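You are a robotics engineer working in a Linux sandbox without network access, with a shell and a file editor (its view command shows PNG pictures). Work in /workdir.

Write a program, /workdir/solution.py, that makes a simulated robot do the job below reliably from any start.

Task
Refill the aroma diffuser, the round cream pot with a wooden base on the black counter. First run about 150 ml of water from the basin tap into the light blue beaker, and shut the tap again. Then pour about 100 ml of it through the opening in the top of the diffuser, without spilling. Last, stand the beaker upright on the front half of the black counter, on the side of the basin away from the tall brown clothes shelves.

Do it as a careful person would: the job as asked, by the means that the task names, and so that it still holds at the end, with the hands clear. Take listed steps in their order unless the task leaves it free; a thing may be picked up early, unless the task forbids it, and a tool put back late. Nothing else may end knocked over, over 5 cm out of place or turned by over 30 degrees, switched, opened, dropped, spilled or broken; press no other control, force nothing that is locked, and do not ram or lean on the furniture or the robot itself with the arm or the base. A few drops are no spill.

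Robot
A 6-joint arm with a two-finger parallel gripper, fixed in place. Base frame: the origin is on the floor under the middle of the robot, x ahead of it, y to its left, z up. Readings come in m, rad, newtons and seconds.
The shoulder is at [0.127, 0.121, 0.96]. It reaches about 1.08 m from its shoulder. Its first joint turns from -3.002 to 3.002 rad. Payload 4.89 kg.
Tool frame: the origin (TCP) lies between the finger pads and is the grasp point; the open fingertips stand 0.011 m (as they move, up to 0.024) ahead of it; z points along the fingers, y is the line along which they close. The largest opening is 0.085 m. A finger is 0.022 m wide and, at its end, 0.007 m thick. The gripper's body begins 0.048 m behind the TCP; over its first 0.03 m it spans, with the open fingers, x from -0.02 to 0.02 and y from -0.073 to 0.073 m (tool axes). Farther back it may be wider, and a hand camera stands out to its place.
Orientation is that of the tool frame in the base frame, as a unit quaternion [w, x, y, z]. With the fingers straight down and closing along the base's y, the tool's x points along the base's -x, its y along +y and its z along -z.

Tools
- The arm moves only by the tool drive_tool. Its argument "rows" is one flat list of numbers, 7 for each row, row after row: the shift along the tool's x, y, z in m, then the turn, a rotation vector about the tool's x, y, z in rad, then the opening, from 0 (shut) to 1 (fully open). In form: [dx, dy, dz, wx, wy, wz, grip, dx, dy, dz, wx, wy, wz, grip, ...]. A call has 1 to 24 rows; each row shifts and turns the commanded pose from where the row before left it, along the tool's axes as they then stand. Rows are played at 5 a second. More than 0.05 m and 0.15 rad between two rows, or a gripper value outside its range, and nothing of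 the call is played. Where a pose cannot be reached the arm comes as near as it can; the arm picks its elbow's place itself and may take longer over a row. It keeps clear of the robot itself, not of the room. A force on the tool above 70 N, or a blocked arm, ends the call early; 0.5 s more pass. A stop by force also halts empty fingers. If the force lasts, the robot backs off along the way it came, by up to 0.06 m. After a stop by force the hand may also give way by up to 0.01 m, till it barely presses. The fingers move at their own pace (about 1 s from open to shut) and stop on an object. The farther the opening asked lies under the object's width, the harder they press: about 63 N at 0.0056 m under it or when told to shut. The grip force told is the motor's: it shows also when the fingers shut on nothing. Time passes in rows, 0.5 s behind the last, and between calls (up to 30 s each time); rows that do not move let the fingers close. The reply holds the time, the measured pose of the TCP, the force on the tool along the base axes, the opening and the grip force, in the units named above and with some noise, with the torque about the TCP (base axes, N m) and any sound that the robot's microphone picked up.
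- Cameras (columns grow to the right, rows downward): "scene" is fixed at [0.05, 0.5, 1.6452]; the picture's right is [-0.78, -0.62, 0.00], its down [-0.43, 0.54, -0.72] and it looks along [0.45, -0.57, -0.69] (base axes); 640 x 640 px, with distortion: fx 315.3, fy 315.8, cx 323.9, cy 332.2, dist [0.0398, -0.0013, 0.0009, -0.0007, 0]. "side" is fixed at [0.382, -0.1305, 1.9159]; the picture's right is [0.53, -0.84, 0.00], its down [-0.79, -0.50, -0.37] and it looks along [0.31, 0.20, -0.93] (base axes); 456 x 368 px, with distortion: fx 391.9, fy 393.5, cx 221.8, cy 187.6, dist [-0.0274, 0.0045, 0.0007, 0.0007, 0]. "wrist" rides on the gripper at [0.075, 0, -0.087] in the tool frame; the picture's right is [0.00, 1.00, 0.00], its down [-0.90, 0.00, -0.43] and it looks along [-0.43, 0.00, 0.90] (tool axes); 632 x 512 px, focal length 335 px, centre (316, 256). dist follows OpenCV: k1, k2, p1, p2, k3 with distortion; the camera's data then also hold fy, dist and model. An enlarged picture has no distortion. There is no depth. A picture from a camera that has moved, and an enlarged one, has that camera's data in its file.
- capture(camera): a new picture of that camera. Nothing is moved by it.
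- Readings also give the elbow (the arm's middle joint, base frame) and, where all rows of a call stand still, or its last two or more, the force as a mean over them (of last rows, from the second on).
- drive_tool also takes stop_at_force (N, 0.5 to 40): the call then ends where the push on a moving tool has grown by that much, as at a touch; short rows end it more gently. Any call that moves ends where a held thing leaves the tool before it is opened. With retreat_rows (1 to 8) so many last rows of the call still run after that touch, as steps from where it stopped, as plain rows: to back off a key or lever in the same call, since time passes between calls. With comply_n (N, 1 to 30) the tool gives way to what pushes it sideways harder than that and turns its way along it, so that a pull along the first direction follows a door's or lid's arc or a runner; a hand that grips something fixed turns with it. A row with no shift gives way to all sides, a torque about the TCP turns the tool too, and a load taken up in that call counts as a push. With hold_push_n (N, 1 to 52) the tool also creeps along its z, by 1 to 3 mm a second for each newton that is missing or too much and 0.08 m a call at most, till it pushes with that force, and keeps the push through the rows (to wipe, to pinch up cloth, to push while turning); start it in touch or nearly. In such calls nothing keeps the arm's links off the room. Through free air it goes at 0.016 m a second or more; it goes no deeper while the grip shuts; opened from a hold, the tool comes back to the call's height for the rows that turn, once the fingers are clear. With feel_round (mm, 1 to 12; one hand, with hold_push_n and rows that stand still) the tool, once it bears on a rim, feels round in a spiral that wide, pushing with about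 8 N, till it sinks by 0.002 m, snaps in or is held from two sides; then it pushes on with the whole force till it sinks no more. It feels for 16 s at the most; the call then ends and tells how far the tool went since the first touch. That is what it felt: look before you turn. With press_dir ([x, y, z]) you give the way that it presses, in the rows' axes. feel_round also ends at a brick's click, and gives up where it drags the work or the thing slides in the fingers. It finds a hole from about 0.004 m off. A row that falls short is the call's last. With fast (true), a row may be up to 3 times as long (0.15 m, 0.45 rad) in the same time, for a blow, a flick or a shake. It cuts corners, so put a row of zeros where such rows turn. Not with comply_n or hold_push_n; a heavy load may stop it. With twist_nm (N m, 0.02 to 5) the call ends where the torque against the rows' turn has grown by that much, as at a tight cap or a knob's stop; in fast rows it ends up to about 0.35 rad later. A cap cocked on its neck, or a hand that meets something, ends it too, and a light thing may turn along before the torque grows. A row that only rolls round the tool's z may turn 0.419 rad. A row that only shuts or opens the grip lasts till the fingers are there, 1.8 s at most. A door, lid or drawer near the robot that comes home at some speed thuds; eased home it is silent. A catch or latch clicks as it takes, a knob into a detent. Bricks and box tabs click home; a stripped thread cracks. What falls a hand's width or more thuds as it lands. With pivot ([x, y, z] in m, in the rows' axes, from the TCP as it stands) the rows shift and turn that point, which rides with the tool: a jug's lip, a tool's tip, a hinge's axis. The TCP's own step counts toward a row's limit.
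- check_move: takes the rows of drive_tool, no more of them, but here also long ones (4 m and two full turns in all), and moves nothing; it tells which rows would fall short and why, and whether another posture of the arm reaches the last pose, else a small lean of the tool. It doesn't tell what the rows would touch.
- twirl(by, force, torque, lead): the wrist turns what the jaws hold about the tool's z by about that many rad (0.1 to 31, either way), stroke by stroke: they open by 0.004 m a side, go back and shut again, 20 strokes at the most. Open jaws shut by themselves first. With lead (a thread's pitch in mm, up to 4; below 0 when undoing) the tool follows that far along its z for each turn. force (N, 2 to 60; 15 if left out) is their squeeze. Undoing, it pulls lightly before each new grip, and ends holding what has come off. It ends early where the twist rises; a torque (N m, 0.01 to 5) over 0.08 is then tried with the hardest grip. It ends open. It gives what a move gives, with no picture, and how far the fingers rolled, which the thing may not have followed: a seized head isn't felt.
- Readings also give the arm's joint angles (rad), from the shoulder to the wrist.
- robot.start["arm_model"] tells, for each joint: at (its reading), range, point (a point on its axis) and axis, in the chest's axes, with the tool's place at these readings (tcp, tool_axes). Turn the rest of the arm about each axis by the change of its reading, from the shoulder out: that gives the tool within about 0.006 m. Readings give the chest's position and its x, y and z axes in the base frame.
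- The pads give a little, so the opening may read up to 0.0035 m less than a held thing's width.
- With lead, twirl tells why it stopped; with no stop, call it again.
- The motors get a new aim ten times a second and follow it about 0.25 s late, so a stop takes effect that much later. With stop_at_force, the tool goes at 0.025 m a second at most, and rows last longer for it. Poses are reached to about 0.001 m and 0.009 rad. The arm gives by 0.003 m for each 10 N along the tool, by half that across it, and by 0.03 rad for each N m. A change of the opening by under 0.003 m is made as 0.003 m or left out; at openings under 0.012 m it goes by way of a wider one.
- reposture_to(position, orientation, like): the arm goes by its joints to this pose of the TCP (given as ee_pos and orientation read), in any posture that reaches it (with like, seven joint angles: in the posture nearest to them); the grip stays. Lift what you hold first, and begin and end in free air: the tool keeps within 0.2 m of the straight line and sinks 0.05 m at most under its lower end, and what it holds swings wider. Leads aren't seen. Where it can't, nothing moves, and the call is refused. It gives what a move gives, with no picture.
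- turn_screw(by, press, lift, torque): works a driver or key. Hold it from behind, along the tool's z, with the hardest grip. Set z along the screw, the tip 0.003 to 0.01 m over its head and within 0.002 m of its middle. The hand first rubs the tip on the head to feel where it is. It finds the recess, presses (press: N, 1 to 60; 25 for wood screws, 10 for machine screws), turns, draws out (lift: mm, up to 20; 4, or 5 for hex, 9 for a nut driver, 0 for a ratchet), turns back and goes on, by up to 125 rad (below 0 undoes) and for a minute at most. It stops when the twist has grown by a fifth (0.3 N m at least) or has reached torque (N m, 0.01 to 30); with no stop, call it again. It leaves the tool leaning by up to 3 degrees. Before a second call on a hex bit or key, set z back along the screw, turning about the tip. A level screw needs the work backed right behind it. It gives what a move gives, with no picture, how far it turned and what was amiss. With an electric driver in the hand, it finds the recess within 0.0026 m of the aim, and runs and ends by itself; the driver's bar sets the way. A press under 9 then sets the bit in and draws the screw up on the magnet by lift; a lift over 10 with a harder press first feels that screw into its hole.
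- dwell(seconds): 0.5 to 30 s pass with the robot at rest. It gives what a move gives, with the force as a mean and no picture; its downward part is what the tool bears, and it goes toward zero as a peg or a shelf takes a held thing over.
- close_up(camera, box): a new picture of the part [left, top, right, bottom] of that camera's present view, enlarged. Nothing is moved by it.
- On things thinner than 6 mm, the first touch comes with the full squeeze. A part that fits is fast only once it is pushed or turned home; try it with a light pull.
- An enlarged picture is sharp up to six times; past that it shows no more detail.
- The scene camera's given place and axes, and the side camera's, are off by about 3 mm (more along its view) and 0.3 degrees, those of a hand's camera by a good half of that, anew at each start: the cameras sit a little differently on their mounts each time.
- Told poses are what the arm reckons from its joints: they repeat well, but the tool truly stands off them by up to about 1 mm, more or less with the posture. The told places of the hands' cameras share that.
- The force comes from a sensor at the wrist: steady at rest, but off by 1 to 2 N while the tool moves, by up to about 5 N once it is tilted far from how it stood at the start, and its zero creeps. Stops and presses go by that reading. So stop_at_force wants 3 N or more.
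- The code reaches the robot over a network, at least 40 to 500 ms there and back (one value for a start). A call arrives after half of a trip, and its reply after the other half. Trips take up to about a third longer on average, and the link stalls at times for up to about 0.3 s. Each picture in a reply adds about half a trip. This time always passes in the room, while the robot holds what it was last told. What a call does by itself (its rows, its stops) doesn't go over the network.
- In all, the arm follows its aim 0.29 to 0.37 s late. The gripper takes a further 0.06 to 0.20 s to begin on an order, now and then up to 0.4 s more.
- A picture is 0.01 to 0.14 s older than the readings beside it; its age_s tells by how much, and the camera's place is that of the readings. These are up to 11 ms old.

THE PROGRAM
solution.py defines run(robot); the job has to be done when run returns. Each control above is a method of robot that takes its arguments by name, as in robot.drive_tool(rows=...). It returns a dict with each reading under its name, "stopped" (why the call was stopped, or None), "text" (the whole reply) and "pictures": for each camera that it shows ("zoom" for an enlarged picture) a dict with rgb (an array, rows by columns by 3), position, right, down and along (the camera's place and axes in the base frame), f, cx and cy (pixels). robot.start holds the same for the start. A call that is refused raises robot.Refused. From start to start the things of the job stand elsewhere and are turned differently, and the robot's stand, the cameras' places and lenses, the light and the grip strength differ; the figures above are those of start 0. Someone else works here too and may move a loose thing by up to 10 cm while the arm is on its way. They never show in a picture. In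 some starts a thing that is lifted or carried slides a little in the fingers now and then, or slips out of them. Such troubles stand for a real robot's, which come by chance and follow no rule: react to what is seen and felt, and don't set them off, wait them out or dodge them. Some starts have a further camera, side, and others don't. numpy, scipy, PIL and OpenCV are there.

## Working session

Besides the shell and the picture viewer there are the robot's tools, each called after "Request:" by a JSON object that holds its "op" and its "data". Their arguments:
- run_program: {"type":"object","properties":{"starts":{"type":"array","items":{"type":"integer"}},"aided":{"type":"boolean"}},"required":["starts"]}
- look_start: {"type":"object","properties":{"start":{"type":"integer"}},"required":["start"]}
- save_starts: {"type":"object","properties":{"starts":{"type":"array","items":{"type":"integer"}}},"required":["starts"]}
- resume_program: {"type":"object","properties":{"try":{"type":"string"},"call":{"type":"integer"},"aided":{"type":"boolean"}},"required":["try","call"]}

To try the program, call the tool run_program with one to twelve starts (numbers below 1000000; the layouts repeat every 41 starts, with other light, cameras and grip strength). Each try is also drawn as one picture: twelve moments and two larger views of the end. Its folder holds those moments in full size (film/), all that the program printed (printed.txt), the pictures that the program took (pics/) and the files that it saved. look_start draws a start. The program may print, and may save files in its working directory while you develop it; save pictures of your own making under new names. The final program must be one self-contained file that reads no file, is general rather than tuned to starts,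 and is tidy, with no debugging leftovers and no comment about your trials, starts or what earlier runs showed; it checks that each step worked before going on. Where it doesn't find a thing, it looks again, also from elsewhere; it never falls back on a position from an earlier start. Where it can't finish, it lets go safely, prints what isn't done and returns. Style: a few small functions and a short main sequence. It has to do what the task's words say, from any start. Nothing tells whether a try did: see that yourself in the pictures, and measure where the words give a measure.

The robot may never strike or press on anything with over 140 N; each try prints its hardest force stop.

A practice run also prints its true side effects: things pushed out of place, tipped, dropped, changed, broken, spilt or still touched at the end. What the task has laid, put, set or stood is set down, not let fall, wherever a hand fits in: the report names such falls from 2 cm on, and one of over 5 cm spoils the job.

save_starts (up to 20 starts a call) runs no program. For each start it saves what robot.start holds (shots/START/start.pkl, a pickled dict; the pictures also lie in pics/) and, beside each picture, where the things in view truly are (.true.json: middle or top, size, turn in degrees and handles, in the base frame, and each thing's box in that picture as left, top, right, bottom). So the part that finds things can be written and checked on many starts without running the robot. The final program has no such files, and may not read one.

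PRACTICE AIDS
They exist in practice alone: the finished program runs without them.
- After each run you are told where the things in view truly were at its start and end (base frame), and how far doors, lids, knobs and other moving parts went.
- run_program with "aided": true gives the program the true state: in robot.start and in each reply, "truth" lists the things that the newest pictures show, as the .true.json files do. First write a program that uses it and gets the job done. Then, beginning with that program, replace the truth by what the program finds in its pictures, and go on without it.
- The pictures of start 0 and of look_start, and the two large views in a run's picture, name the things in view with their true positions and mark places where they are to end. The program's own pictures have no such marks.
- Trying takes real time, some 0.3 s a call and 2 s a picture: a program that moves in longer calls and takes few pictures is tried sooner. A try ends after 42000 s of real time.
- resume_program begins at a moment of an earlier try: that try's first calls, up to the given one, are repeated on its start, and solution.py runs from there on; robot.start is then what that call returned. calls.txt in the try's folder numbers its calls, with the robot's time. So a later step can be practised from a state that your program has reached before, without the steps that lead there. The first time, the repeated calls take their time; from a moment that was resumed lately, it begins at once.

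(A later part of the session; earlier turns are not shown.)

```bash
cd /workdir && cat plan0.py && cat ex5.py && cat ex8.py
```

```text
import numpy as np
from scipy.spatial.transform import Rotation as Rot
from lib import tool
from wall import truth, offset
UP=np.array([0,0,1.])
def dot(a,b): return (a*b).sum(-1)
def unit(v): return v/np.linalg.norm(v,axis=-1,keepdims=True)
def ik(p,R):
    z=R[...,2]; w2=p-0.242*z; d=w2[...,:2]-[0.06,0]
    q1=np.arctan2(d[...,1],d[...,0])-np.arcsin(np.clip(0.134/np.linalg.norm(d,axis=-1),-1,1))
    out=np.stack([np.cos(q1),np.sin(q1),0*q1],-1); left=np.cross(UP,out)
    n=unit(np.cross(z,left)); w1=w2-0.1*n
    sh=np.array([0.06,0,0.96]); r,h=dot(w1-sh,out),w1[...,2]-0.96
    q3=np.arccos(np.clip((r*r+h*h-0.425**2-0.392**2)/(2*0.425*0.392),-1,1))
    q2=np.arctan2(r,h)-np.arctan2(0.392*np.sin(q3),0.425+0.392*np.cos(q3))
    q4=(q2+q3+np.pi/2-np.arctan2(dot(n,out),n[...,2])+1.3)%(2*np.pi)-1.3
    q5=np.arccos(dot(z,left)); q6=np.arctan2(dot(n,R[...,1]),-dot(n,R[...,0]))
    elbow=sh+0.425*(np.sin(q2)[...,None]*out+np.cos(q2)[...,None]*UP)
    chain=np.stack([w2,w1,w1-0.14*left,elbow,elbow+0.15*left,sh+0.14*left],-2)
    return np.stack([q1,q2,q3,q4,q5,q6],-1),chain
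HAND=np.array([[0,s*y,z,r] for s in(1,-1) for y,z,r in[(.046,.003,.012),(.048,-.018,.013),(.055,-.04,.018),(.06,-.065,.016),(.06,-.085,.016),(.015,-.068,.025)]]+
 [[0,0,z,r] for z,r in[(-.115,.042),(-.145,.042),(-.175,.043),(-.21,.046),(-.26,.048)]]+[[.081,0,-.098,.021],[-.04,0,-.092,.022]])
def spheres(p,R):
    q,ch=ik(p,R)
    P=[p[...,None,:]+np.einsum('...ij,kj->...ki',R,HAND[:,:3])]; r=[HAND[:,3]]
    for k,(n,rad) in enumerate([(3,.048),(4,.048),(8,.047),(3,.062),(6,.058)]):
        t=np.linspace(0,1,n)[:,None]; P.append(ch[...,k,None,:]*(1-t)+ch[...,k+1,None,:]*t); r.append(np.full(n,rad))
    return q,np.concatenate(P,-2),np.concatenate(r)
BOX=np.array([[.485,9,-9,9,-9,.905],[.375,9,.392,9,-9,9],[1.0,9,-9,9,-9,9],[.825,9,-9,9,1.345,9],[-9,.43,-9,-.40,-9,9]])
def room(P,off,posts):
    Q=P-off; d=np.full(P.shape[:-1],9.)
    for b in BOX:
        e=np.maximum(b[::2]-Q,Q-b[1::2]); d=np.minimum(d,np.linalg.norm(np.maximum(e,0),axis=-1)+np.minimum(e.max(-1),0))
    for x,y,r,top in list(posts)+[(.955+off[0],.055+off[1],.042,1.2),(.9+off[0],-.212+off[1],.08,1.05)]:
        e=np.stack([np.hypot(P[...,0]-x,P[...,1]-y)-r,P[...,2]-top],-1); d=np.minimum(d,np.linalg.norm(np.maximum(e,0),axis=-1)+np.minimum(e.max(-1),0))
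    return d
LO=np.array([-2.9,-1.6,.25,-1.05,.3,-2.95]);HI=np.array([2.9,1.9,2.7,4.65,2.84,2.95])
def clear(p,R,off,posts,skip=0):
    q,P,r=spheres(p,R); d=(room(P,off,posts)-r)
    ok=((q>LO)&(q<HI)).all(-1)
    return np.where(ok,d.min(-1),-1),q
def layouts():
    for i in range(41):
        th=truth(i); yield i,np.array(th['water beaker']['centre']),np.array(th['aroma diffuser']['centre']),offset(i)
def dposts(D): return [(D[0],D[1],.06,.985),(D[0],D[1],.048,1.02)]
if __name__=='__main__':
    print(ik(np.array([0.68,-0.05,1.10]),tool(-40,45,False))[0], '[-0.152, 0.113, 0.0, 1.925, 2.749, 1.946, 0.398]')
    yaws=np.arange(-180,180,10)
    for i,B,D,off in layouts():
        s=f'{i:2d} B{np.round(B-off,3)[:2]} D{np.round(D-off,3)[:2]} d={np.linalg.norm((B-D)[:2]):.3f} '
        for pitch in (50,60,75,90):
            R=np.array([tool(y,pitch,False) for y in yaws]); g=np.array([B[0],B[1],.988])
            c=np.min([clear(g+0*R[...,2]+dv,R,off,dposts(D))[0] for dv in (0,-.04*R[...,2],-.08*R[...,2],np.array([0,0,.07]),np.array([0,0,.14]))],0)
            k=np.argmax(np.minimum(c,0.03)-1e-5*abs(yaws)); s+=f' | {pitch}: {yaws[k]:4d} {c[k]*1000:3.0f}'
        print(s)
UP=np.array([0,0,1.])
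def T(r,name):
    for t in r.get('truth',[]):
        if t['name']==name: return t
def tr(robot,tag):
    r=robot.capture(camera='wrist'); print('TRUTH',tag,T(r,'water beaker'),T(r,'aroma diffuser'),T(r,'basin tap lever')); return r
def dw(robot,tag,s=1,n=1):
    for k in range(n):
        r=robot.dwell(seconds=s); print('WEIGH',tag,r['mean force'],r['clock'],r['text'].split('\n')[-1][:60] if 'chest' not in r['text'].split('\n')[-1] else '')
def run(robot):
    a=Arm(robot); st=robot.start
    B=np.array(T(st,'water beaker')['centre']); D=np.array(T(st,'aroma diffuser')['centre']); off=np.array(T(st,'black basin top')['top'])-[0.66,0.21,0.9]
    R=tool(0,55,False)
    hub=np.array([0.68,-0.1,1.15])+off
    piv=np.array([0.959,-0.212,0.988])+off; h=np.array([0.861,-0.212,1.027])+off
    def lever(deg):
        Q=Rot.from_rotvec([0,np.radians(deg),0]).as_matrix()
        a.go(piv+Q@(h-piv),Q@R,turn=0.04)
    a.go(hub,R); a.go(h-0.07*R[:,2],g=0.5); a.go(h,step=0.02); a.go(g=0); lever(5); a.go(g=0.5); a.go(h-0.07*R[:,2],R); tr(robot,'open')
    a.go(hub,g=1)
    g=np.array([B[0],B[1],0.987])
    a.go(g-0.09*R[:,2]+0.03*UP); a.go(g,step=0.02); a.go(g=0.7); a.go(g+0.15*UP)
    s=np.array([0.822,-0.212,0.905])+off
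    a.go(s+[-0.1,0,0.22]); a.go(s+[-0.07,0,0]); dw(robot,'before',1,3)
    a.go(s,step=0.02); print('IN',a.last['clock']); dw(robot,'fill',1,4); tr(robot,'filling'); dw(robot,'fill',1,3)
    a.go(s+[-0.07,0,0],step=0.02); print('OUT',a.last['clock']); dw(robot,'after',1,2); tr(robot,'filled')
    a.go(s+[-0.12,0,0.15],step=0.03)
    m=np.array([0.56,0.03,0.987])+off
    a.go(m+0.06*UP,step=0.03); a.go(m+0.008*UP,step=0.02); a.go(m-0.01*UP,step=0.004,stop_at_force=4); a.go(g=1); a.go(m-0.09*R[:,2]); tr(robot,'stood')
    a.go(hub,g=0.5)
    Q=Rot.from_rotvec([0,np.radians(5),0]).as_matrix()
    a.go(h-0.07*R[:,2],Q@R); a.go(piv+Q@(h-piv),step=0.02); a.go(g=0); lever(-1); a.go(g=0.5); a.go(h-0.07*R[:,2],R); tr(robot,'shut')
    a.go(hub,g=1)
    a.go(m+[0.06,0,0.13],tool(0,100,False)); tr(robot,'top')
    a.go(m+[0.0,0,0.10],tool(0,90,False)); tr(robot,'top')
    a.go(D+[0.0,0,0.2],tool(0,90,False)); tr(robot,'top')
    R=tool(0,35,False); a.go(hub); a.go(m-0.09*R[:,2]+0.08*UP,R)
    a.go(m-0.09*R[:,2]); tr(robot,'pre'); a.go(m,step=0.02); a.go(g=0.7); tr(robot,'held'); a.go(m+0.15*UP,step=0.02)
    phi=np.radians(-45); f=np.array([np.cos(phi),np.sin(phi),0]); ax=np.cross(UP,f); R0=tool(-45+30,35,False)
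    def pose(t):
        Q=Rot.from_rotvec(np.radians(t)*ax).as_matrix()
        lip=np.array([D[0],D[1],1.02])-0.012*f+np.interp(t,[0,30,50,75],[0.13,0.085,0.045,0.035])*UP
        return lip+Q@(-0.036*f-0.023*UP),Q@R0
    a.go(*pose(0),step=0.03); tr(robot,'over')
    for t in (15,30,40,45,50,55,60,65,70,75,80,85):
        a.go(*pose(t),turn=0.04,step=0.01)
        if t>=40: dw(robot,f'tilt {t}',1,3); tr(robot,t)
    for t in (70,50,30,15,0): a.go(*pose(t),turn=0.08)
    a.go(m+0.15*UP,R); a.go(m+0.008*UP,step=0.02); a.go(m-0.01*UP,step=0.004,stop_at_force=4); a.go(g=1); a.go(m-0.09*R[:,2]); a.go(m-0.09*R[:,2]+0.15*UP)
    a.go(D+[0.0,0,0.2],tool(0,90,False)); tr(robot,'top')
UP=np.array([0,0,1.])
D=np.array([0.75,0.147,1.02]); AHEAD=0.008; RATE=3.0; END=75; HOLD=3; BACK=7; PSI=30
def run(robot):
    a=Arm(robot); a.g=0.7
    phi=np.radians(-45); f=np.array([np.cos(phi),np.sin(phi),0]); ax=np.cross(UP,f); R0=tool(-45+PSI,35,False)
    def pose(t):
        Q=Rot.from_rotvec(np.radians(t)*ax).as_matrix()
        h=0.008+min((0.0485+AHEAD)*np.tan(np.radians(87-t)),0.11*np.cos(np.radians(t)))
        return D+AHEAD*f+h*UP+Q@(-0.0353*f-0.0185*UP),Q@R0
    def play(ts):
        poses=[pose(t) for t in ts]; rows=a.rows(poses,0.05,0.15); print(len(rows),len(ts))
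        r=robot.drive_tool(rows=[float(v) for row in rows for v in row]); a.p,a.R=poses[-1]; print(r['stopped'],r['clock'],r['ft_force'])
    a.go(*pose(0),step=0.03)
    play(np.linspace(0,45,12)[1:])
    play(list(np.linspace(45,END,int(round((END-45)/RATE))+1)[1:])+[END]*HOLD+list(np.arange(END-BACK,44,-BACK)))
    robot.capture(camera='wrist')
    play(np.linspace(42,0,8))
    a.go(a.p-0.06*f+0.03*UP); robot.capture(camera='wrist')
    robot.close_up(camera='side',box=[150,90,270,210])
```

```bash
cd /workdir && cat plan1.py plan2.py; ls runs; cat runs/008_start2/printed.txt | cut -c1-260 | head -150; nproc; free -g
```

```text
from plan0 import *
import sys
def pour_poses(D,phi,psi,pitch,tilts,depth=0.022):
    f=np.array([np.cos(phi),np.sin(phi),0]); ax=np.cross(UP,f)
    R0=tool(np.degrees(phi)+psi,pitch,False)
    Q=Rot.from_rotvec(np.radians(tilts)[:,None]*ax).as_matrix()
    lip=np.array([D[0],D[1],1.02])-0.012*f+np.interp(tilts,[0,30,50,75],[0.13,0.085,0.04,0.025])[:,None]*UP
    p=lip+Q@(-0.036*f-depth*UP)
    return p,Q@R0
tilts=np.arange(0,81,10.)
phis=np.arange(-180,180,15)
for pitch in (50,60):
  for psi in (0,-30,30,-60,60,-90,90):
    res=[]
    for i,B,D,off in layouts():
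        cs=[]
        for phi in phis:
            p,R=pour_poses(D,np.radians(phi),psi,pitch,tilts)
            c,q=clear(p,R,off,dposts(D))
            cs.append(c.min() if np.abs(np.diff(q,axis=0)).max()<0.8 else -1)
        k=np.argmax(np.minimum(cs,0.03)-1e-5*abs(phis)); res.append((int(cs[k]*1000),int(phis[k]),i))
    print(pitch,psi,sorted(res)[:8])
    if psi==0: print([r[1] for r in res])
from plan0 import *
import sys
def pour_poses(D,phi,psi,pitch,tilts,depth=0.022,lift=0.):
    f=np.array([np.cos(phi),np.sin(phi),0]); ax=np.cross(UP,f)
    R0=tool(np.degrees(phi)+psi,pitch,False)
    Q=Rot.from_rotvec(np.radians(tilts)[:,None]*ax).as_matrix()
    lip=np.array([D[0],D[1],1.02+lift])-0.012*f+np.interp(tilts,[0,30,50,75],[0.13,0.085,0.045,0.035])[:,None]*UP
    p=lip+Q@(-0.036*f-depth*UP)
    return p,Q@R0
tilts=np.arange(0,81,10.)
opts=[(phi,psi) for phi in np.arange(-180,180,15) for psi in range(-60,61,15)]
for pitch in (35,45,52,60):
  print('pitch',pitch)
  for off in ([0,0,0],[-0.1,0,0]):
    off=np.array(off)
    for y in (0.33,0.30,0.25,0.15,0.05):
        s=''
        for x in (0.55,0.65,0.75,0.80,0.85,0.90):
            D=np.array([x,y,0])+off
            pr=[pour_poses(D,np.radians(phi),psi,pitch,tilts) for phi,psi in opts]
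            c,q=clear(np.array([a for a,b in pr]),np.array([b for a,b in pr]),off,dposts(D))
            c=np.where(np.abs(np.diff(q,axis=1)).max((1,2))<0.8,c.min(1),-1)
            k=np.argmax(np.minimum(c,0.025)-1e-5*np.abs(np.array(opts)).sum(1)); s+=f'{c[k]*1000:4.0f}({opts[k][0]:4d},{opts[k][1]:3d}) '
        print(off[0],y,s)
004_start0
005_start10
006_start2
007_start2
008_start2
009_start2
010_start2
011_start2
go [ 0.63 -0.1   1.15] err [-0.0003  0.0009 -0.0002] 0.004 F [-1.6, -1.1, 0.0] T [0.13, -0.21, 0.11] w 0.0851 0.1 q [-0.532, -0.11, 0.0, 1.901, 2.332, 1.279, -0.45] t 2.7 []
go [ 0.7708 -0.212   1.0843] err [-0.0005 -0.0001  0.0004] 0.002 F [-2.3, -0.8, 0.3] T [0.1, -0.24, 0.1] w 0.0426 0.0 q [-0.576, 0.332, 0.0, 1.576, 2.438, 1.255, -0.489] t 4.6 []
go [ 0.811 -0.212  1.027] err [ 0.      0.0004 -0.0002] 0.004 F [-1.4, -0.7, -0.1] T [0.1, -0.19, 0.09] w 0.0426 0.0 q [-0.541, 0.469, 0.0, 1.536, 2.548, 1.274, -0.457] t 6.4 []
go [ 0.811 -0.212  1.027] err [ 0.      0.     -0.0003] 0.002 F [-2.3, -3.5, 0.5] T [0.32, -0.1, 0.36] w 0.0137 63.6 q [-0.541, 0.469, 0.0, 1.536, 2.55, 1.272, -0.457] t 8.3 []
go [ 0.8148 -0.212   1.0354] err [-0.0001  0.     -0.0004] 0.0036 F [-2.2, -3.8, -1.2] T [0.04, -0.34, 0.22] w 0.0137 64.2 q [-0.525, 0.483, 0.0, 1.445, 2.395, 1.318, -0.464] t 9.9 []
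go [ 0.8148 -0.212   1.0354] err [-0.0008  0.0006 -0.0003] 0.0036 F [-1.7, -1.2, -0.3] T [0.15, -0.25, 0.11] w 0.0429 0.0 q [-0.524, 0.482, 0.0, 1.447, 2.395, 1.319, -0.464] t 11.7 []
go [ 0.7708 -0.212   1.0843] err [-0.0005  0.0003 -0.0005] 0.0052 F [-1.8, -0.7, -0.5] T [0.11, -0.27, 0.07] w 0.0429 0.0 q [-0.576, 0.332, 0.0, 1.581, 2.447, 1.253, -0.487] t 13.0 []
TRUTH open {'name': 'water beaker', 'centre': [0.569, 0.224, 0.955], 'size': [0.072, 0.07, 0.11], 'yaw': 56.0, 'tilt': 0, 'foot_top_z': [0.9, 1.01]} {'name': 'aroma diffuser', 'centre': [0.75, 0.147, 0.96], 'size': [0.119, 0.117, 0.12], 'yaw': 76.0, 'tilt': 0,
go [ 0.63 -0.1   1.15] err [ 0.0001  0.0002 -0.0004] 0.0063 F [-1.9, -0.8, -0.6] T [0.13, -0.27, 0.1] w 0.0851 0.1 q [-0.534, -0.11, 0.0, 1.904, 2.342, 1.276, -0.45] t 15.4 []
go [0.5174 0.224  1.0907] err [ 0.0002  0.0001 -0.0002] 0.0041 F [-1.6, -0.9, 0.0] T [0.14, -0.22, 0.11] w 0.0851 0.1 q [0.264, -0.192, 0.0, 2.142, 2.545, 1.724, 0.218] t 18.1 []
go [0.569 0.224 0.987] err [ 0.0002 -0.0002 -0.0004] 0.0029 F [-2.4, -0.6, 0.1] T [0.08, -0.31, 0.07] w 0.0851 0.2 q [0.23, 0.075, 0.0, 2.206, 2.88, 1.703, 0.19] t 20.3 []
go [0.569 0.224 0.987] err [ 0.      0.     -0.0001] 0.0041 F [-2.4, -0.7, 1.4] T [0.15, -0.22, 0.09] w 0.0699 57.1 q [0.23, 0.073, 0.0, 2.206, 2.88, 1.702, 0.19] t 22.0 []
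go [0.569 0.224 1.137] err [-0.0007  0.0002 -0.0001] 0.0035 F [-1.9, -0.2, -0.7] T [0.04, -0.25, 0.03] w 0.0699 57.4 q [0.23, -0.117, 0.0, 1.957, 2.438, 1.703, 0.19] t 23.8 []
go [ 0.672 -0.212  1.125] err [-0.0004  0.0007  0.0007] 0.0029 F [-1.5, -0.8, -1.8] T [0.11, -0.27, 0.08] w 0.0699 57.3 q [-0.682, 0.082, 0.0, 1.766, 2.349, 1.201, -0.586] t 27.1 []
go [ 0.702 -0.212  0.905] err [0.0003 0.0007 0.0006] 0.0035 F [-1.6, -0.9, -0.2] T [0.13, -0.16, 0.1] w 0.0699 57.5 q [-0.646, 0.435, 0.0, 1.972, 2.92, 1.218, -0.552] t 29.3 []
WEIGH before [-1.36, -0.76, 0.1] 31.0 
WEIGH before [-1.34, -0.7, 0.08] 32.8 
WEIGH before [-1.35, -0.71, 0.08] 34.5 
go [ 0.772 -0.212  0.905] err [0.0001 0.0008 0.0007] 0.0035 F [-2.4, -0.9, -0.8] T [0.1, -0.3, 0.08] w 0.0699 57.7 q [-0.574, 0.555, 0.0, 1.77, 2.859, 1.255, -0.485] t 36.2 []
IN 36.2
WEIGH fill [-2.51, -0.95, -0.71] 38.0 
WEIGH fill [-2.5, -0.92, -0.87] 39.9 
WEIGH fill [-2.51, -0.93, -1.0] 41.7 
WEIGH fill [-2.52, -0.95, -1.16] 43.4 
TRUTH filling {'name': 'water beaker', 'centre': [0.772, -0.211, 0.874], 'size': [0.072, 0.07, 0.11], 'yaw': 56.0, 'tilt': 0, 'foot_top_z': [0.818, 0.929]} {'name': 'aroma diffuser', 'centre': [0.75, 0.147, 0.96], 'size': [0.119, 0.117, 0.12], 'yaw': 76.0, 'ti
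WEIGH fill [-2.52, -0.97, -1.35] 45.6 
WEIGH fill [-2.5, -0.97, -1.47] 47.3 
WEIGH fill [-2.51, -0.99, -1.69] 49.1 
go [ 0.702 -0.212  0.905] err [0.0003 0.0007 0.0008] 0.0029 F [-1.3, -0.5, -1.9] T [0.1, -0.18, 0.07] w 0.0699 60.9 q [-0.646, 0.435, 0.0, 1.972, 2.92, 1.218, -0.552] t 50.8 []
OUT 50.8
WEIGH after [-1.52, -0.6, -1.83] 52.6 
WEIGH after [-1.58, -0.64, -1.82] 54.3 
TRUTH filled {'name': 'water beaker', 'centre': [0.702, -0.211, 0.874], 'size': [0.072, 0.07, 0.11], 'yaw': 56.0, 'tilt': 0, 'foot_top_z': [0.819, 0.929]} {'name': 'aroma diffuser', 'centre': [0.75, 0.147, 0.96], 'size': [0.119, 0.117, 0.12], 'yaw': 76.0, 'til
go [ 0.652 -0.212  1.055] err [-0.0002  0.0009  0.0009] 0.0035 F [-1.1, -0.7, -1.7] T [0.11, -0.13, 0.07] w 0.0699 60.9 q [-0.707, 0.101, 0.0, 1.936, 2.527, 1.189, -0.609] t 56.8 []
go [0.51  0.03  1.047] err [-0.0005  0.0012  0.001 ] 0.0035 F [-1.9, -1.2, -2.2] T [0.16, -0.26, 0.13] w 0.0699 60.9 q [-0.344, -0.38, 0.0, 2.382, 2.588, 1.377, -0.284] t 59.8 []
go [0.51  0.03  0.995] err [0.0004 0.0008 0.0009] 0.0035 F [-1.6, -0.8, -1.5] T [0.13, -0.17, 0.1] w 0.0699 59.8 q [-0.344, -0.283, 0.0, 2.478, 2.782, 1.377, -0.284] t 61.4 []
STOP stopped in row 5: the force on the tool changed by as much as was asked; the commanded pose now lies on the row's line, as far along as the tool got
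go [0.51  0.03  0.977] err [0.0001 0.     0.0096] 0.0035 F [-2.4, -1.0, 0.9] T [0.2, -0.23, 0.11] w 0.0699 60.8 q [-0.347, -0.264, 0.0, 2.496, 2.815, 1.374, -0.286] t 63.1 []
go [0.5101 0.03   0.9866] err [0.     0.0001 0.    ] 0.0028 F [-2.3, -1.1, 0.6] T [0.15, -0.21, 0.13] w 0.0847 0.0 q [-0.347, -0.264, 0.0, 2.496, 2.815, 1.374, -0.286] t 64.8 []
go [0.4584 0.03   1.0607] err [-0.0006  0.0006 -0.    ] 0.0 F [-2.0, -0.9, -0.6] T [0.15, -0.3, 0.08] w 0.0847 0.1 q [-0.422, -0.593, 0.0, 2.443, 2.419, 1.332, -0.351] t 66.4 []
TRUTH stood {'name': 'water beaker', 'centre': [0.51, 0.03, 0.955], 'size': [0.072, 0.07, 0.11], 'yaw': 56.0, 'tilt': 0, 'foot_top_z': [0.9, 1.01]} {'name': 'aroma diffuser', 'centre': [0.75, 0.147, 0.96], 'size': [0.119, 0.117, 0.12], 'yaw': 76.0, 'tilt': 0, 
go [ 0.63 -0.1   1.15] err [ 0.0004  0.0007 -0.0001] 0.0048 F [-1.8, -0.6, -1.1] T [0.07, -0.28, 0.06] w 0.0426 0.0 q [-0.532, -0.108, 0.0, 1.899, 2.332, 1.276, -0.45] t 69.0 []
go [ 0.7708 -0.212   1.0843] err [0.0003 0.0007 0.0002] 0.0026 F [-1.9, -0.7, -0.8] T [0.09, -0.28, 0.07] w 0.0426 0.0 q [-0.559, 0.351, 0.0, 1.501, 2.304, 1.302, -0.499] t 70.9 []
go [ 0.8148 -0.212   1.0354] err [-0.0005  0.0009 -0.0003] 0.0033 F [-2.6, -0.7, 0.0] T [0.07, -0.32, 0.08] w 0.0426 0.0 q [-0.524, 0.483, 0.0, 1.443, 2.389, 1.319, -0.466] t 72.7 []
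go [ 0.8148 -0.212   1.0354] err [-0.0003 -0.0001 -0.0005] 0.004 F [-1.9, -3.8, 0.5] T [-0.09, -0.43, -0.19] w 0.0137 63.4 q [-0.524, 0.483, 0.0, 1.443, 2.391, 1.319, -0.466] t 74.7 []
go [ 0.8103 -0.212   1.0253] err [ 0.0003 -0.0001  0.0013] 0.0134 F [0.2, -3.3, 3.1] T [0.32, 0.1, 0.23] w 0.0137 63.3 q [-0.541, 0.469, 0.0, 1.541, 2.557, 1.272, -0.459] t 76.2 []
go [ 0.8103 -0.212   1.0253] err [ 0.0003 -0.0002  0.0013] 0.0125 F [-1.6, -1.5, -0.5] T [0.19, -0.23, 0.14] w 0.0429 0.0 q [-0.543, 0.469, 0.0, 1.543, 2.56, 1.271, -0.459] t 78.2 []
go [ 0.7708 -0.212   1.0843] err [-0.0001  0.0007  0.0003] 0.0045 F [-2.9, -1.3, 0.0] T [0.2, -0.34, 0.13] w 0.0429 0.1 q [-0.574, 0.332, 0.0, 1.576, 2.44, 1.258, -0.489] t 79.6 []
TRUTH shut {'name': 'water beaker', 'centre': [0.51, 0.03, 0.955], 'size': [0.072, 0.07, 0.11], 'yaw': 56.0, 'tilt': 0, 'foot_top_z': [0.9, 1.01]} {'name': 'aroma diffuser', 'centre': [0.75, 0.147, 0.96], 'size': [0.119, 0.117, 0.12], 'yaw': 76.0, 'tilt': 0, '
go [ 0.63 -0.1   1.15] err [ 0.0006  0.0007 -0.0003] 0.0045 F [-2.4, -0.3, 0.1] T [0.06, -0.25, 0.05] w 0.0851 0.0 q [-0.531, -0.108, 0.0, 1.901, 2.337, 1.279, -0.45] t 81.9 []
go [0.57  0.03  1.117] err [0.0003 0.0012 0.0002] 0.0066 F [0.5, -1.0, 0.2] T [0.13, 0.06, -0.01] w 0.0851 0.0 q [-0.185, 0.11, 0.0, 1.487, 1.424, 1.609, -0.18] t 84.3 []
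TRUTH top {'name': 'water beaker', 'centre': [0.51, 0.03, 0.955], 'size': [0.072, 0.07, 0.11], 'yaw': 56.0, 'tilt': 0, 'foot_top_z': [0.9, 1.01]} {'name': 'aroma diffuser', 'centre': [0.75, 0.147, 0.96], 'size': [0.119, 0.117, 0.12], 'yaw': 76.0, 'tilt': 0, 'f
go [0.51  0.03  1.087] err [ 0.0009  0.0009 -0.0004] 0.0045 F [-0.1, -0.3, 0.3] T [0.04, -0.01, 0.01] w 0.0851 0.1 q [-0.232, -0.131, 0.0, 1.836, 1.702, 1.571, -0.23] t 86.0 []
TRUTH top {'name': 'water beaker', 'centre': [0.51, 0.03, 0.955], 'size': [0.072, 0.07, 0.11], 'yaw': 56.0, 'tilt': 0, 'foot_top_z': [0.9, 1.01]} {'name': 'aroma diffuser', 'centre': [0.75, 0.147, 0.96], 'size': [0.119, 0.117, 0.12], 'yaw': 76.0, 'tilt': 0, 'f
STOP stopped in row 7: the arm was blocked; the commanded pose is now the measured one
go [0.75  0.147 1.16 ] err [-0.0147 -0.0001 -0.0011] 0.0045 F [-0.2, -0.5, -0.6] T [0.07, 0.0, 0.0] w 0.0847 0.0 q [0.019, 0.469, 0.0, 0.942, 1.407, 1.571, 0.021] t 89.8 []
TRUTH top {'name': 'water beaker', 'centre': [0.51, 0.03, 0.955], 'size': [0.072, 0.07, 0.11], 'yaw': 56.0, 'tilt': 0, 'foot_top_z': [0.9, 1.01]} {'name': 'aroma diffuser', 'centre': [0.75, 0.147, 0.96], 'size': [0.119, 0.117, 0.12], 'yaw': 76.0, 'tilt': 0, 'f
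go [ 0.63 -0.1   1.15] err [-0.0003 -0.0003  0.0012] 0.002 F [0.2, -0.3, 0.6] T [0.04, 0.05, 0.01] w 0.0851 0.0 q [-0.408, 0.169, 0.0, 1.363, 1.531, 1.571, -0.407] t 92.5 []
go [0.4363 0.03   1.1186] err [-0.0004 -0.0005  0.0011] 0.0036 F [-2.2, -0.9, -0.5] T [0.12, -0.24, 0.16] w 0.0851 0.1 q [-0.674, -0.915, 0.0, 2.578, 2.506, 1.035, -0.429] t 95.1 []
go [0.4363 0.03   1.0386] err [-0.0008  0.      0.0041] 0.0036 F [-2.4, -1.4, 0.9] T [0.17, -0.11, 0.21] w 0.0847 0.1 q [-0.675, -0.827, 0.0, 2.766, 2.779, 1.033, -0.433] t 96.7 []
TRUTH pre {'name': 'water beaker', 'centre': [0.51, 0.03, 0.955], 'size': [0.072, 0.07, 0.11], 'yaw': 56.0, 'tilt': 0, 'foot_top_z': [0.9, 1.01]} {'name': 'aroma diffuser', 'centre': [0.75, 0.147, 0.96], 'size': [0.119, 0.117, 0.12], 'yaw': 76.0, 'tilt': 0, 'f
go [0.51  0.03  0.987] err [-0.0004  0.0001  0.0038] 0.0031 F [-2.9, -0.2, -0.5] T [0.05, -0.31, 0.05] w 0.0851 0.1 q [-0.438, -0.136, 0.0, 2.709, 3.484, 1.215, -0.265] t 99.0 []
go [0.51  0.03  0.987] err [-0.0004  0.0003  0.0041] 0.0029 F [-3.7, -0.1, 1.5] T [0.15, -0.16, 0.07] w 0.0699 57.1 q [-0.438, -0.136, 0.0, 2.709, 3.487, 1.215, -0.265] t 100.8 []
TRUTH held {'name': 'water beaker', 'centre': [0.51, 0.03, 0.955], 'size': [0.072, 0.07, 0.11], 'yaw': 56.0, 'tilt': 0, 'foot_top_z': [0.9, 1.01]} {'name': 'aroma diffuser', 'centre': [0.75, 0.147, 0.96], 'size': [0.119, 0.117, 0.12], 'yaw': 76.0, 'tilt': 0, '
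go [0.51  0.03  1.137] err [-0.0009  0.0002  0.0044] 0.0029 F [-2.8, -0.8, -1.7] T [0.09, -0.23, 0.12] w 0.0699 56.7 q [-0.44, -0.541, 0.0, 2.431, 2.801, 1.215, -0.265] t 103.7 []
go [0.7161 0.1809 1.127 ] err [-0.0002  0.0003  0.0038] 0.0032 F [-2.9, -0.5, -1.6] T [0.08, -0.22, 0.16] w 0.0699 56.4 q [0.202, 0.222, 0.0, 1.836, 2.964, 1.944, 0.281] t 106.6 []
TRUTH over {'name': 'water beaker', 'centre': [0.716, 0.181, 1.095], 'size': [0.072, 0.07, 0.11], 'yaw': 40.0, 'tilt': 0, 'foot_top_z': [1.04, 1.15]} {'name': 'aroma diffuser', 'centre': [0.75, 0.147, 0.96], 'size': [0.119, 0.117, 0.12], 'yaw': 76.0, 'tilt': 0
go [0.7127 0.1843 1.1146] err [-0.0011 -0.0005  0.0043] 0.0056 F [-1.9, -1.3, -1.1] T [0.17, -0.16, 0.17] w 0.0699 56.5 q [0.143, 0.178, 0.0, 1.777, 2.679, 1.758, 0.403] t 109.3 []
go [0.7113 0.1857 1.1031] err [ 0.0001 -0.0003  0.0039] 0.0077 F [-2.1, -1.8, -1.9] T [0.22, -0.3, 0.16] w 0.0699 56.7 q [0.072, 0.182, 0.0, 1.693, 2.426, 1.555, 0.469] t 111.7 []
go [0.7116 0.1854 1.0905] err [-0.0002 -0.0003  0.005 ] 0.0013 F [-0.9, -1.1, -1.7] T [0.09, -0.12, 0.05] w 0.0699 56.7 q [0.019, 0.204, 0.0, 1.642, 2.281, 1.412, 0.48] t 113.7 []
WEIGH tilt 40 [-1.0, -1.03, -1.81] 115.4 stops so far: 1
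WEIGH tilt 40 [-1.0, -1.04, -1.86] 117.2 stops so far: 1
WEIGH tilt 40 [-0.99, -1.07, -1.87] 119.0 stops so far: 1
TRUTH 40 {'name': 'water beaker', 'centre': [0.695, 0.202, 1.067], 'size': [0.072, 0.07, 0.11], 'yaw': 41.0, 'tilt': 40, 'foot_top_z': [1.001, 1.134]} {'name': 'aroma diffuser', 'centre': [0.75, 0.147, 0.96], 'size': [0.119, 0.117, 0.12], 'yaw': 76.0, 'tilt': 
go [0.712  0.185  1.0842] err [-0.     -0.0004  0.0041] 0.0016 F [-1.0, -1.4, -2.3] T [0.16, -0.16, 0.09] w 0.0699 57.1 q [-0.005, 0.222, 0.0, 1.614, 2.21, 1.344, 0.482] t 120.9 []
WEIGH tilt 45 [-0.99, -1.18, -2.15] 122.7 stops so far: 1
WEIGH tilt 45 [-1.02, -1.18, -2.15] 124.4 stops so far: 1
WEIGH tilt 45 [-1.04, -1.16, -2.16] 126.2 stops so far: 1
TRUTH 45 {'name': 'water beaker', 'centre': [0.695, 0.203, 1.062], 'size': [0.072, 0.07, 0.11], 'yaw': 42.0, 'tilt': 45, 'foot_top_z': [0.997, 1.128]} {'name': 'aroma diffuser', 'centre': [0.75, 0.147, 0.96], 'size': [0.119, 0.117, 0.12], 'yaw': 76.0, 'tilt': 
go [0.7127 0.1843 1.0778] err [-0.0007 -0.0007  0.004 ] 0.0027 F [-0.6, -1.3, -1.7] T [0.13, -0.12, 0.05] w 0.0699 56.8 q [-0.031, 0.241, 0.0, 1.59, 2.14, 1.279, 0.478] t 128.1 []
WEIGH tilt 50 [-0.57, -1.07, -1.74] 129.8 stops so far: 1
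WEIGH tilt 50 [-0.53, -1.07, -1.73] 131.6 stops so far: 1
WEIGH tilt 50 [-0.56, -1.1, -1.78] 133.3 stops so far: 1
TRUTH 50 {'name': 'water beaker', 'centre': [0.693, 0.203, 1.058], 'size': [0.072, 0.07, 0.11], 'yaw': 42.0, 'tilt': 50, 'foot_top_z': [0.994, 1.123]} {'name': 'aroma diffuser', 'centre': [0.75, 0.147, 0.96], 'size': [0.119, 0.117, 0.12], 'yaw': 76.0, 'tilt': 
go [0.7136 0.1834 1.0793] err [-0.0004 -0.0003  0.0041] 0.0037 F [-0.6, -1.0, -2.5] T [0.09, -0.11, 0.04] w 0.0699 56.7 q [-0.054, 0.26, 0.0, 1.546, 2.051, 1.215, 0.473] t 135.2 []
WEIGH tilt 55 [-0.36, -0.9, -2.49] 137.0 stops so far: 1
WEIGH tilt 55 [-0.38, -0.95, -2.49] 138.7 stops so far: 1
WEIGH tilt 55 [-0.36, -0.93, -2.5] 140.5 stops so far: 1
TRUTH 55 {'name': 'water beaker', 'centre': [0.693, 0.204, 1.063], 'size': [0.072, 0.07, 0.11], 'yaw': 42.0, 'tilt': 55, 'foot_top_z': [1.0, 1.125]} {'name': 'aroma diffuser', 'centre': [0.75, 0.147, 0.96], 'size': [0.119, 0.117, 0.12], 'yaw': 76.0, 'tilt': 0,
go [0.7147 0.1823 1.0807] err [ 0.0001 -0.0005  0.004 ] 0.0039 F [-0.3, -0.5, -2.3] T [0.06, -0.08, 0.01] w 0.0699 56.7 q [-0.077, 0.281, 0.0, 1.503, 1.962, 1.155, 0.463] t 142.4 []
WEIGH tilt 60 [-0.38, -0.54, -2.52] 144.2 stops so far: 1
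WEIGH tilt 60 [-0.37, -0.52, -2.47] 145.9 stops so far: 1
WEIGH tilt 60 [-0.38, -0.51, -2.43] 147.6 stops so far: 1
TRUTH 60 {'name': 'water beaker', 'centre': [0.693, 0.204, 1.066], 'size': [0.072, 0.07, 0.11], 'yaw': 42.0, 'tilt': 60, 'foot_top_z': [1.006, 1.127]} {'name': 'aroma diffuser', 'centre': [0.75, 0.147, 0.96], 'size': [0.119, 0.117, 0.12], 'yaw': 76.0, 'tilt': 
go [0.716  0.181  1.0819] err [-0.0006 -0.0008  0.0047] 0.0053 F [0.4, -0.8, -2.4] T [0.11, 0.02, 0.08] w 0.0699 56.5 q [-0.099, 0.305, 0.0, 1.459, 1.868, 1.096, 0.447] t 149.6 []
WEIGH tilt 65 [0.34, -0.8, -2.3] 151.3 stops so far: 1
WEIGH tilt 65 [0.36, -0.78, -2.24] 153.1 stops so far: 1
WEIGH tilt 65 [0.33, -0.78, -2.16] 154.8 stops so far: 1
TRUTH 65 {'name': 'water beaker', 'centre': [0.693, 0.204, 1.07], 'size': [0.072, 0.07, 0.11], 'yaw': 43.0, 'tilt': 65, 'foot_top_z': [1.013, 1.128]} {'name': 'aroma diffuser', 'centre': [0.75, 0.147, 0.96], 'size': [0.119, 0.117, 0.12], 'yaw': 76.0, 'tilt': 0
go [0.7175 0.1795 1.083 ] err [-0.0005 -0.0009  0.0043] 0.0052 F [0.4, -0.9, -3.2] T [0.2, 0.04, 0.08] w 0.0699 56.0 q [-0.12, 0.333, 0.0, 1.412, 1.775, 1.042, 0.428] t 156.7 []
WEIGH tilt 70 [0.44, -0.93, -3.02] 158.5 stops so far: 1
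WEIGH tilt 70 [0.44, -0.86, -2.91] 160.2 stops so far: 1
WEIGH tilt 70 [0.42, -0.89, -2.94] 162.0 stops so far: 1
TRUTH 70 {'name': 'water beaker', 'centre': [0.694, 0.203, 1.074], 'size': [0.072, 0.07, 0.11], 'yaw': 43.0, 'tilt': 69, 'foot_top_z': [1.019, 1.129]} {'name': 'aroma diffuser', 'centre': [0.75, 0.147, 0.96], 'size': [0.119, 0.117, 0.12], 'yaw': 76.0, 'tilt': 
go [0.7192 0.1778 1.0838] err [-0.0006 -0.0006  0.0048] 0.0077 F [0.5, 0.4, -1.7] T [-0.01, 0.07, 0.05] w 0.0699 55.0 q [-0.14, 0.363, 0.0, 1.365, 1.677, 0.99, 0.407] t 163.9 []
WEIGH tilt 75 [0.74, 0.19, -2.0] 165.7 stops so far: 1
WEIGH tilt 75 [0.7, 0.19, -1.96] 167.4 stops so far: 1
WEIGH tilt 75 [0.71, 0.16, -1.94] 169.2 stops so far: 1
TRUTH 75 {'name': 'water beaker', 'centre': [0.695, 0.202, 1.078], 'size': [0.072, 0.07, 0.11], 'yaw': 43.0, 'tilt': 75, 'foot_top_z': [1.027, 1.129]} {'name': 'aroma diffuser', 'centre': [0.75, 0.147, 0.96], 'size': [0.119, 0.117, 0.12], 'yaw': 76.0, 'tilt': 
go [0.7211 0.1759 1.0865] err [-0.0011 -0.0006  0.0052] 0.0062 F [1.0, -0.6, -2.0] T [0.13, 0.13, 0.1] w 0.0699 54.9 q [-0.159, 0.394, 0.0, 1.312, 1.569, 0.937, 0.377] t 171.1 []
WEIGH tilt 80 [1.18, -0.46, -1.88] 172.8 stops so far: 1
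WEIGH tilt 80 [1.17, -0.47, -1.83] 174.6 stops so far: 1
WEIGH tilt 80 [1.16, -0.44, -1.8] 176.3 stops so far: 1
TRUTH 80 {'name': 'water beaker', 'centre': [0.696, 0.201, 1.084], 'size': [0.072, 0.07, 0.11], 'yaw': 44.0, 'tilt': 79, 'foot_top_z': [1.037, 1.131]} {'name': 'aroma diffuser', 'centre': [0.75, 0.147, 0.96], 'size': [0.119, 0.117, 0.12], 'yaw': 76.0, 'tilt': 
go [0.7231 0.1739 1.0889] err [-0.0009 -0.0011  0.0044] 0.0028 F [0.4, -0.5, -2.0] T [0.17, 0.09, 0.05] w 0.0699 53.5 q [-0.176, 0.436, 0.0, 1.25, 1.447, 0.892, 0.333] t 178.3 []
WEIGH tilt 85 [0.28, -0.72, -1.92] 180.0 stops so far: 1
WEIGH tilt 85 [0.28, -0.72, -1.9] 181.8 stops so far: 1
WEIGH tilt 85 [0.29, -0.7, -1.88] 183.5 stops so far: 1
TRUTH 85 {'name': 'water beaker', 'centre': [0.697, 0.199, 1.089], 'size': [0.072, 0.07, 0.11], 'yaw': 44.0, 'tilt': 84, 'foot_top_z': [1.046, 1.132]} {'name': 'aroma diffuser', 'centre': [0.75, 0.147, 0.96], 'size': [0.119, 0.117, 0.12], 'yaw': 76.0, 'tilt': 
go [0.7175 0.1795 1.083 ] err [-0.0006 -0.0009  0.0052] 0.0035 F [0.2, 0.4, -1.5] T [0.02, 0.01, 0.06] w 0.0699 53.1 q [-0.12, 0.335, 0.0, 1.405, 1.761, 1.04, 0.422] t 185.7 []
go [0.7127 0.1843 1.0778] err [-0.0013 -0.0005  0.005 ] 0.007 F [-1.1, -0.5, -1.2] T [0.1, -0.17, 0.01] w 0.0699 52.8 q [-0.03, 0.237, 0.0, 1.595, 2.149, 1.281, 0.483] t 187.6 []
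go [0.7113 0.1857 1.1031] err [-0.0009 -0.0005  0.0047] 0.0014 F [-1.5, -0.4, -1.6] T [0.06, -0.26, 0.04] w 0.0699 53.3 q [0.07, 0.178, 0.0, 1.695, 2.424, 1.55, 0.464] t 189.6 []
go [0.7127 0.1843 1.1146] err [-0.0011 -0.0014  0.0045] 0.0046 F [-3.3, -1.2, -0.8] T [0.15, -0.4, 0.19] w 0.0699 53.1 q [0.143, 0.178, 0.0, 1.775, 2.674, 1.758, 0.396] t 191.3 []
go [0.7161 0.1809 1.127 ] err [-0.001  -0.001   0.0047] 0.0034 F [-3.1, -0.7, -0.2] T [0.1, -0.24, 0.19] w 0.0699 52.7 q [0.202, 0.22, 0.0, 1.836, 2.958, 1.95, 0.283] t 193.1 []
go [0.51  0.03  1.137] err [-0.0008  0.0001  0.0049] 0.0061 F [-2.4, -1.8, -0.8] T [0.19, -0.21, 0.26] w 0.0699 52.8 q [-0.438, -0.541, 0.0, 2.428, 2.794, 1.216, -0.264] t 195.4 []
go [0.51  0.03  0.995] err [-0.0009 -0.0004  0.0051] 0.0061 F [-2.1, -1.0, -0.2] T [0.12, -0.13, 0.16] w 0.0699 52.7 q [-0.44, -0.185, 0.0, 2.695, 3.419, 1.216, -0.265] t 198.0 []
STOP stopped in row 5: the force on the tool changed by as much as was asked; the commanded pose now lies on the row's line, as far along as the tool got
go [0.51  0.03  0.977] err [-0.0001 -0.001   0.0144] 0.0045 F [-2.1, -0.1, 0.6] T [0.1, -0.18, 0.07] w 0.0699 52.9 q [-0.442, -0.14, 0.0, 2.705, 3.473, 1.215, -0.265] t 199.8 []
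go [0.5099 0.029  0.9914] err [0.     0.     0.0001] 0.0028 F [-2.2, -0.4, -0.4] T [0.07, -0.22, 0.07] w 0.0851 0.0 q [-0.442, -0.141, 0.0, 2.705, 3.473, 1.215, -0.265] t 201.4 []
go [0.4363 0.03   1.0386] err [ 0.0217 -0.0002 -0.0147] 0.0 F [-2.4, -1.7, 0.2] T [0.19, -0.16, 0.24] w 0.0851 0.1 q [-0.574, -0.569, 0.0, 2.77, 3.074, 1.11, -0.356] t 202.9 []
go [0.4363 0.03   1.1886] err [ 0.0216  0.0013 -0.015 ] 0.0033 F [-2.4, 0.0, -0.4] T [0.04, -0.25, 0.01] w 0.0851 0.1 q [-0.567, -0.796, 0.0, 2.419, 2.494, 1.117, -0.353] t 204.8 []
STOP stopped in row 9: the arm was blocked; the commanded pose is now the measured one
go [0.75  0.147 1.16 ] err [-0.0049 -0.0061 -0.0125] 0.0426 F [0.3, -0.3, -0.5] T [0.05, 0.08, 0.05] w 0.0851 0.2 q [0.012, 0.457, 0.0, 1.002, 1.501, 1.576, 0.016] t 208.4 []
TRUTH top {'name': 'water beaker', 'centre': [0.511, 0.029, 0.955], 'size': [0.072, 0.07, 0.11], 'yaw': 55.0, 'tilt': 0, 'foot_top_z': [0.9, 1.01]} {'name': 'aroma diffuser', 'centre': [0.75, 0.147, 0.96], 'size': [0.119, 0.117, 0.12], 'yaw': 76.0, 'tilt': 0, 
2
               total        used        free      shared  buff/cache   available
Mem:               3           0           3           0           0           3
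Swap:              0           0           0
```

```bash
cd /workdir && ls runs/008_start2/pics | head -60; cat shots/2/pics/000_wrist.true.json; cat mont.py; cat meas.py | head -60
```

```text
000_scene.json
000_scene.png
000_side.json
000_side.png
000_wrist.json
000_wrist.png
010_wrist.json
010_wrist.png
031_wrist.json
031_wrist.png
040_wrist.json
040_wrist.png
049_wrist.json
049_wrist.png
059_wrist.json
059_wrist.png
063_wrist.json
063_wrist.png
066_wrist.json
066_wrist.png
068_wrist.json
068_wrist.png
073_wrist.json
073_wrist.png
077_wrist.json
077_wrist.png
081_wrist.json
081_wrist.png
089_wrist.json
089_wrist.png
095_wrist.json
095_wrist.png
101_wrist.json
101_wrist.png
107_wrist.json
107_wrist.png
113_wrist.json
113_wrist.png
119_wrist.json
119_wrist.png
125_wrist.json
125_wrist.png
131_wrist.json
131_wrist.png
136_wrist.json
136_wrist.png
142_wrist.json
142_wrist.png
157_wrist.json
157_wrist.png
{"time_s": 0.0, "things": [{"name": "water beaker", "centre": [0.569, 0.224, 0.955], "size": [0.072, 0.07, 0.11], "yaw": 56.0, "tilt": 0, "foot_top_z": [0.9, 1.01], "box": [521, 269, 612, 343]}, {"name": "aroma diffuser", "centre": [0.75, 0.147, 0.96], "size": [0.119, 0.117, 0.12], "yaw": 76.0, "tilt": 0, "foot_top_z": [0.9, 1.02], "box": [499, 347, 523, 379]}, {"name": "black basin top", "top": [0.61, 0.21, 0.9], "size": [0.26, 0.28], "yaw": -90.0}, {"name": "crumpled trousers", "centre": [0.222, -0.538, 1.09], "size": [0.237, 0.399, 0.135], "yaw": 180.0, "tilt": 0, "foot_top_z": [1.023, 1.157], "box": [0, 0, 108, 175]}, {"name": "crumpled t-shirt", "centre": [0.195, -0.539, 1.465], "size": [0.29, 0.369, 0.108], "yaw": 180.0, "tilt": 0, "foot_top_z": [1.411, 1.518]}]}import sys, cv2, numpy as np
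def mont(files, out, cols=4, w=480, labels=None):
    ims=[]
    for k,f in enumerate(files):
        im=cv2.imread(f) if isinstance(f,str) else f
        h=int(im.shape[0]*w/im.shape[1]); im=cv2.resize(im,(w,h),interpolation=cv2.INTER_AREA if im.shape[1]>w else cv2.INTER_CUBIC)
        cv2.putText(im,str(labels[k]) if labels else (f[-30:] if isinstance(f,str) else str(k)),(4,16),0,0.5,(0,255,255),1)
        ims.append(im)
    H=max(i.shape[0] for i in ims)
    ims=[np.pad(i,((0,H-i.shape[0]),(0,0),(0,0))) for i in ims]
    while len(ims)%cols: ims.append(np.zeros_like(ims[0]))
    cv2.imwrite(out,np.vstack([np.hstack(ims[r:r+cols]) for r in range(0,len(ims),cols)]))
if __name__=='__main__':
    mont(sys.argv[4:],sys.argv[1],int(sys.argv[2]),int(sys.argv[3]))
from geo import *
from mont import mont
d='runs/008_start2/pics/'
def circ(c,im,k,box,C,r,z,col):
    t=np.linspace(0,2*np.pi,48); P=np.stack([C[0]+r*np.cos(t),C[1]+r*np.sin(t),0*t+z],1)
    for u in proj(c,P): cv2.circle(im,(int((u[0]+.5-box[0])*k),int((u[1]+.5-box[1])*k)),1,col,-1)
ims=[]
B=(0.51,0.03);D=(0.75,0.147)
for n,box,k,items in [(63,(240,85,390,235),4,[(B,.036,1.01),(B,.033,1.01),(B,.0295,.955),(B,.0265,.904)]),
   (73,(220,50,460,290),2.5,[(B,.036,1.01),(B,.028,.9)]),
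   (49,(200,85,440,325),2.5,[(B,.036,1.01),(B,.028,.9)]),
   (68,(225,120,405,300),3.33,[(D,.045,1.02),(D,.042,1.02),(D,.058,.94)]),
   (73,(350,170,500,320),4,[(D,.045,1.02),(D,.058,.94),(D,.054,.9),(D,.055,.975)]),
   (49,(340,220,510,390),3.53,[(D,.045,1.02),(D,.058,.94),(D,.054,.9),(D,.055,.975)])]:
    c=load(d+f'{n:03d}_wrist.png'); print(n,c['position'],c['f'])
    im=cv2.resize(c['rgb'][box[1]:box[3],box[0]:box[2],::-1],None,fx=k,fy=k,interpolation=cv2.INTER_CUBIC); im=(255*(im/255.)**0.75).astype(np.uint8)
    for j,(C,r,z) in enumerate(items): circ(c,im,k,box,C,r,z,[(0,0,255),(0,255,0),(0,255,255),(255,0,255)][j])
    ims.append(im)
mont(ims,'view/a.png',3,600)
```

```bash
cd /workdir && python3 mont.py view/a.png 3 620 shots/{0,5,11}/pics/000_wrist.png shots/{0,5,11}/pics/000_scene.png; python3 mont.py view/b.png 4 470 runs/008_start2/pics/{010,031,040,049,059,063,066,068,073,077,081,157}_wrist.png
```

```text
(no output)
```

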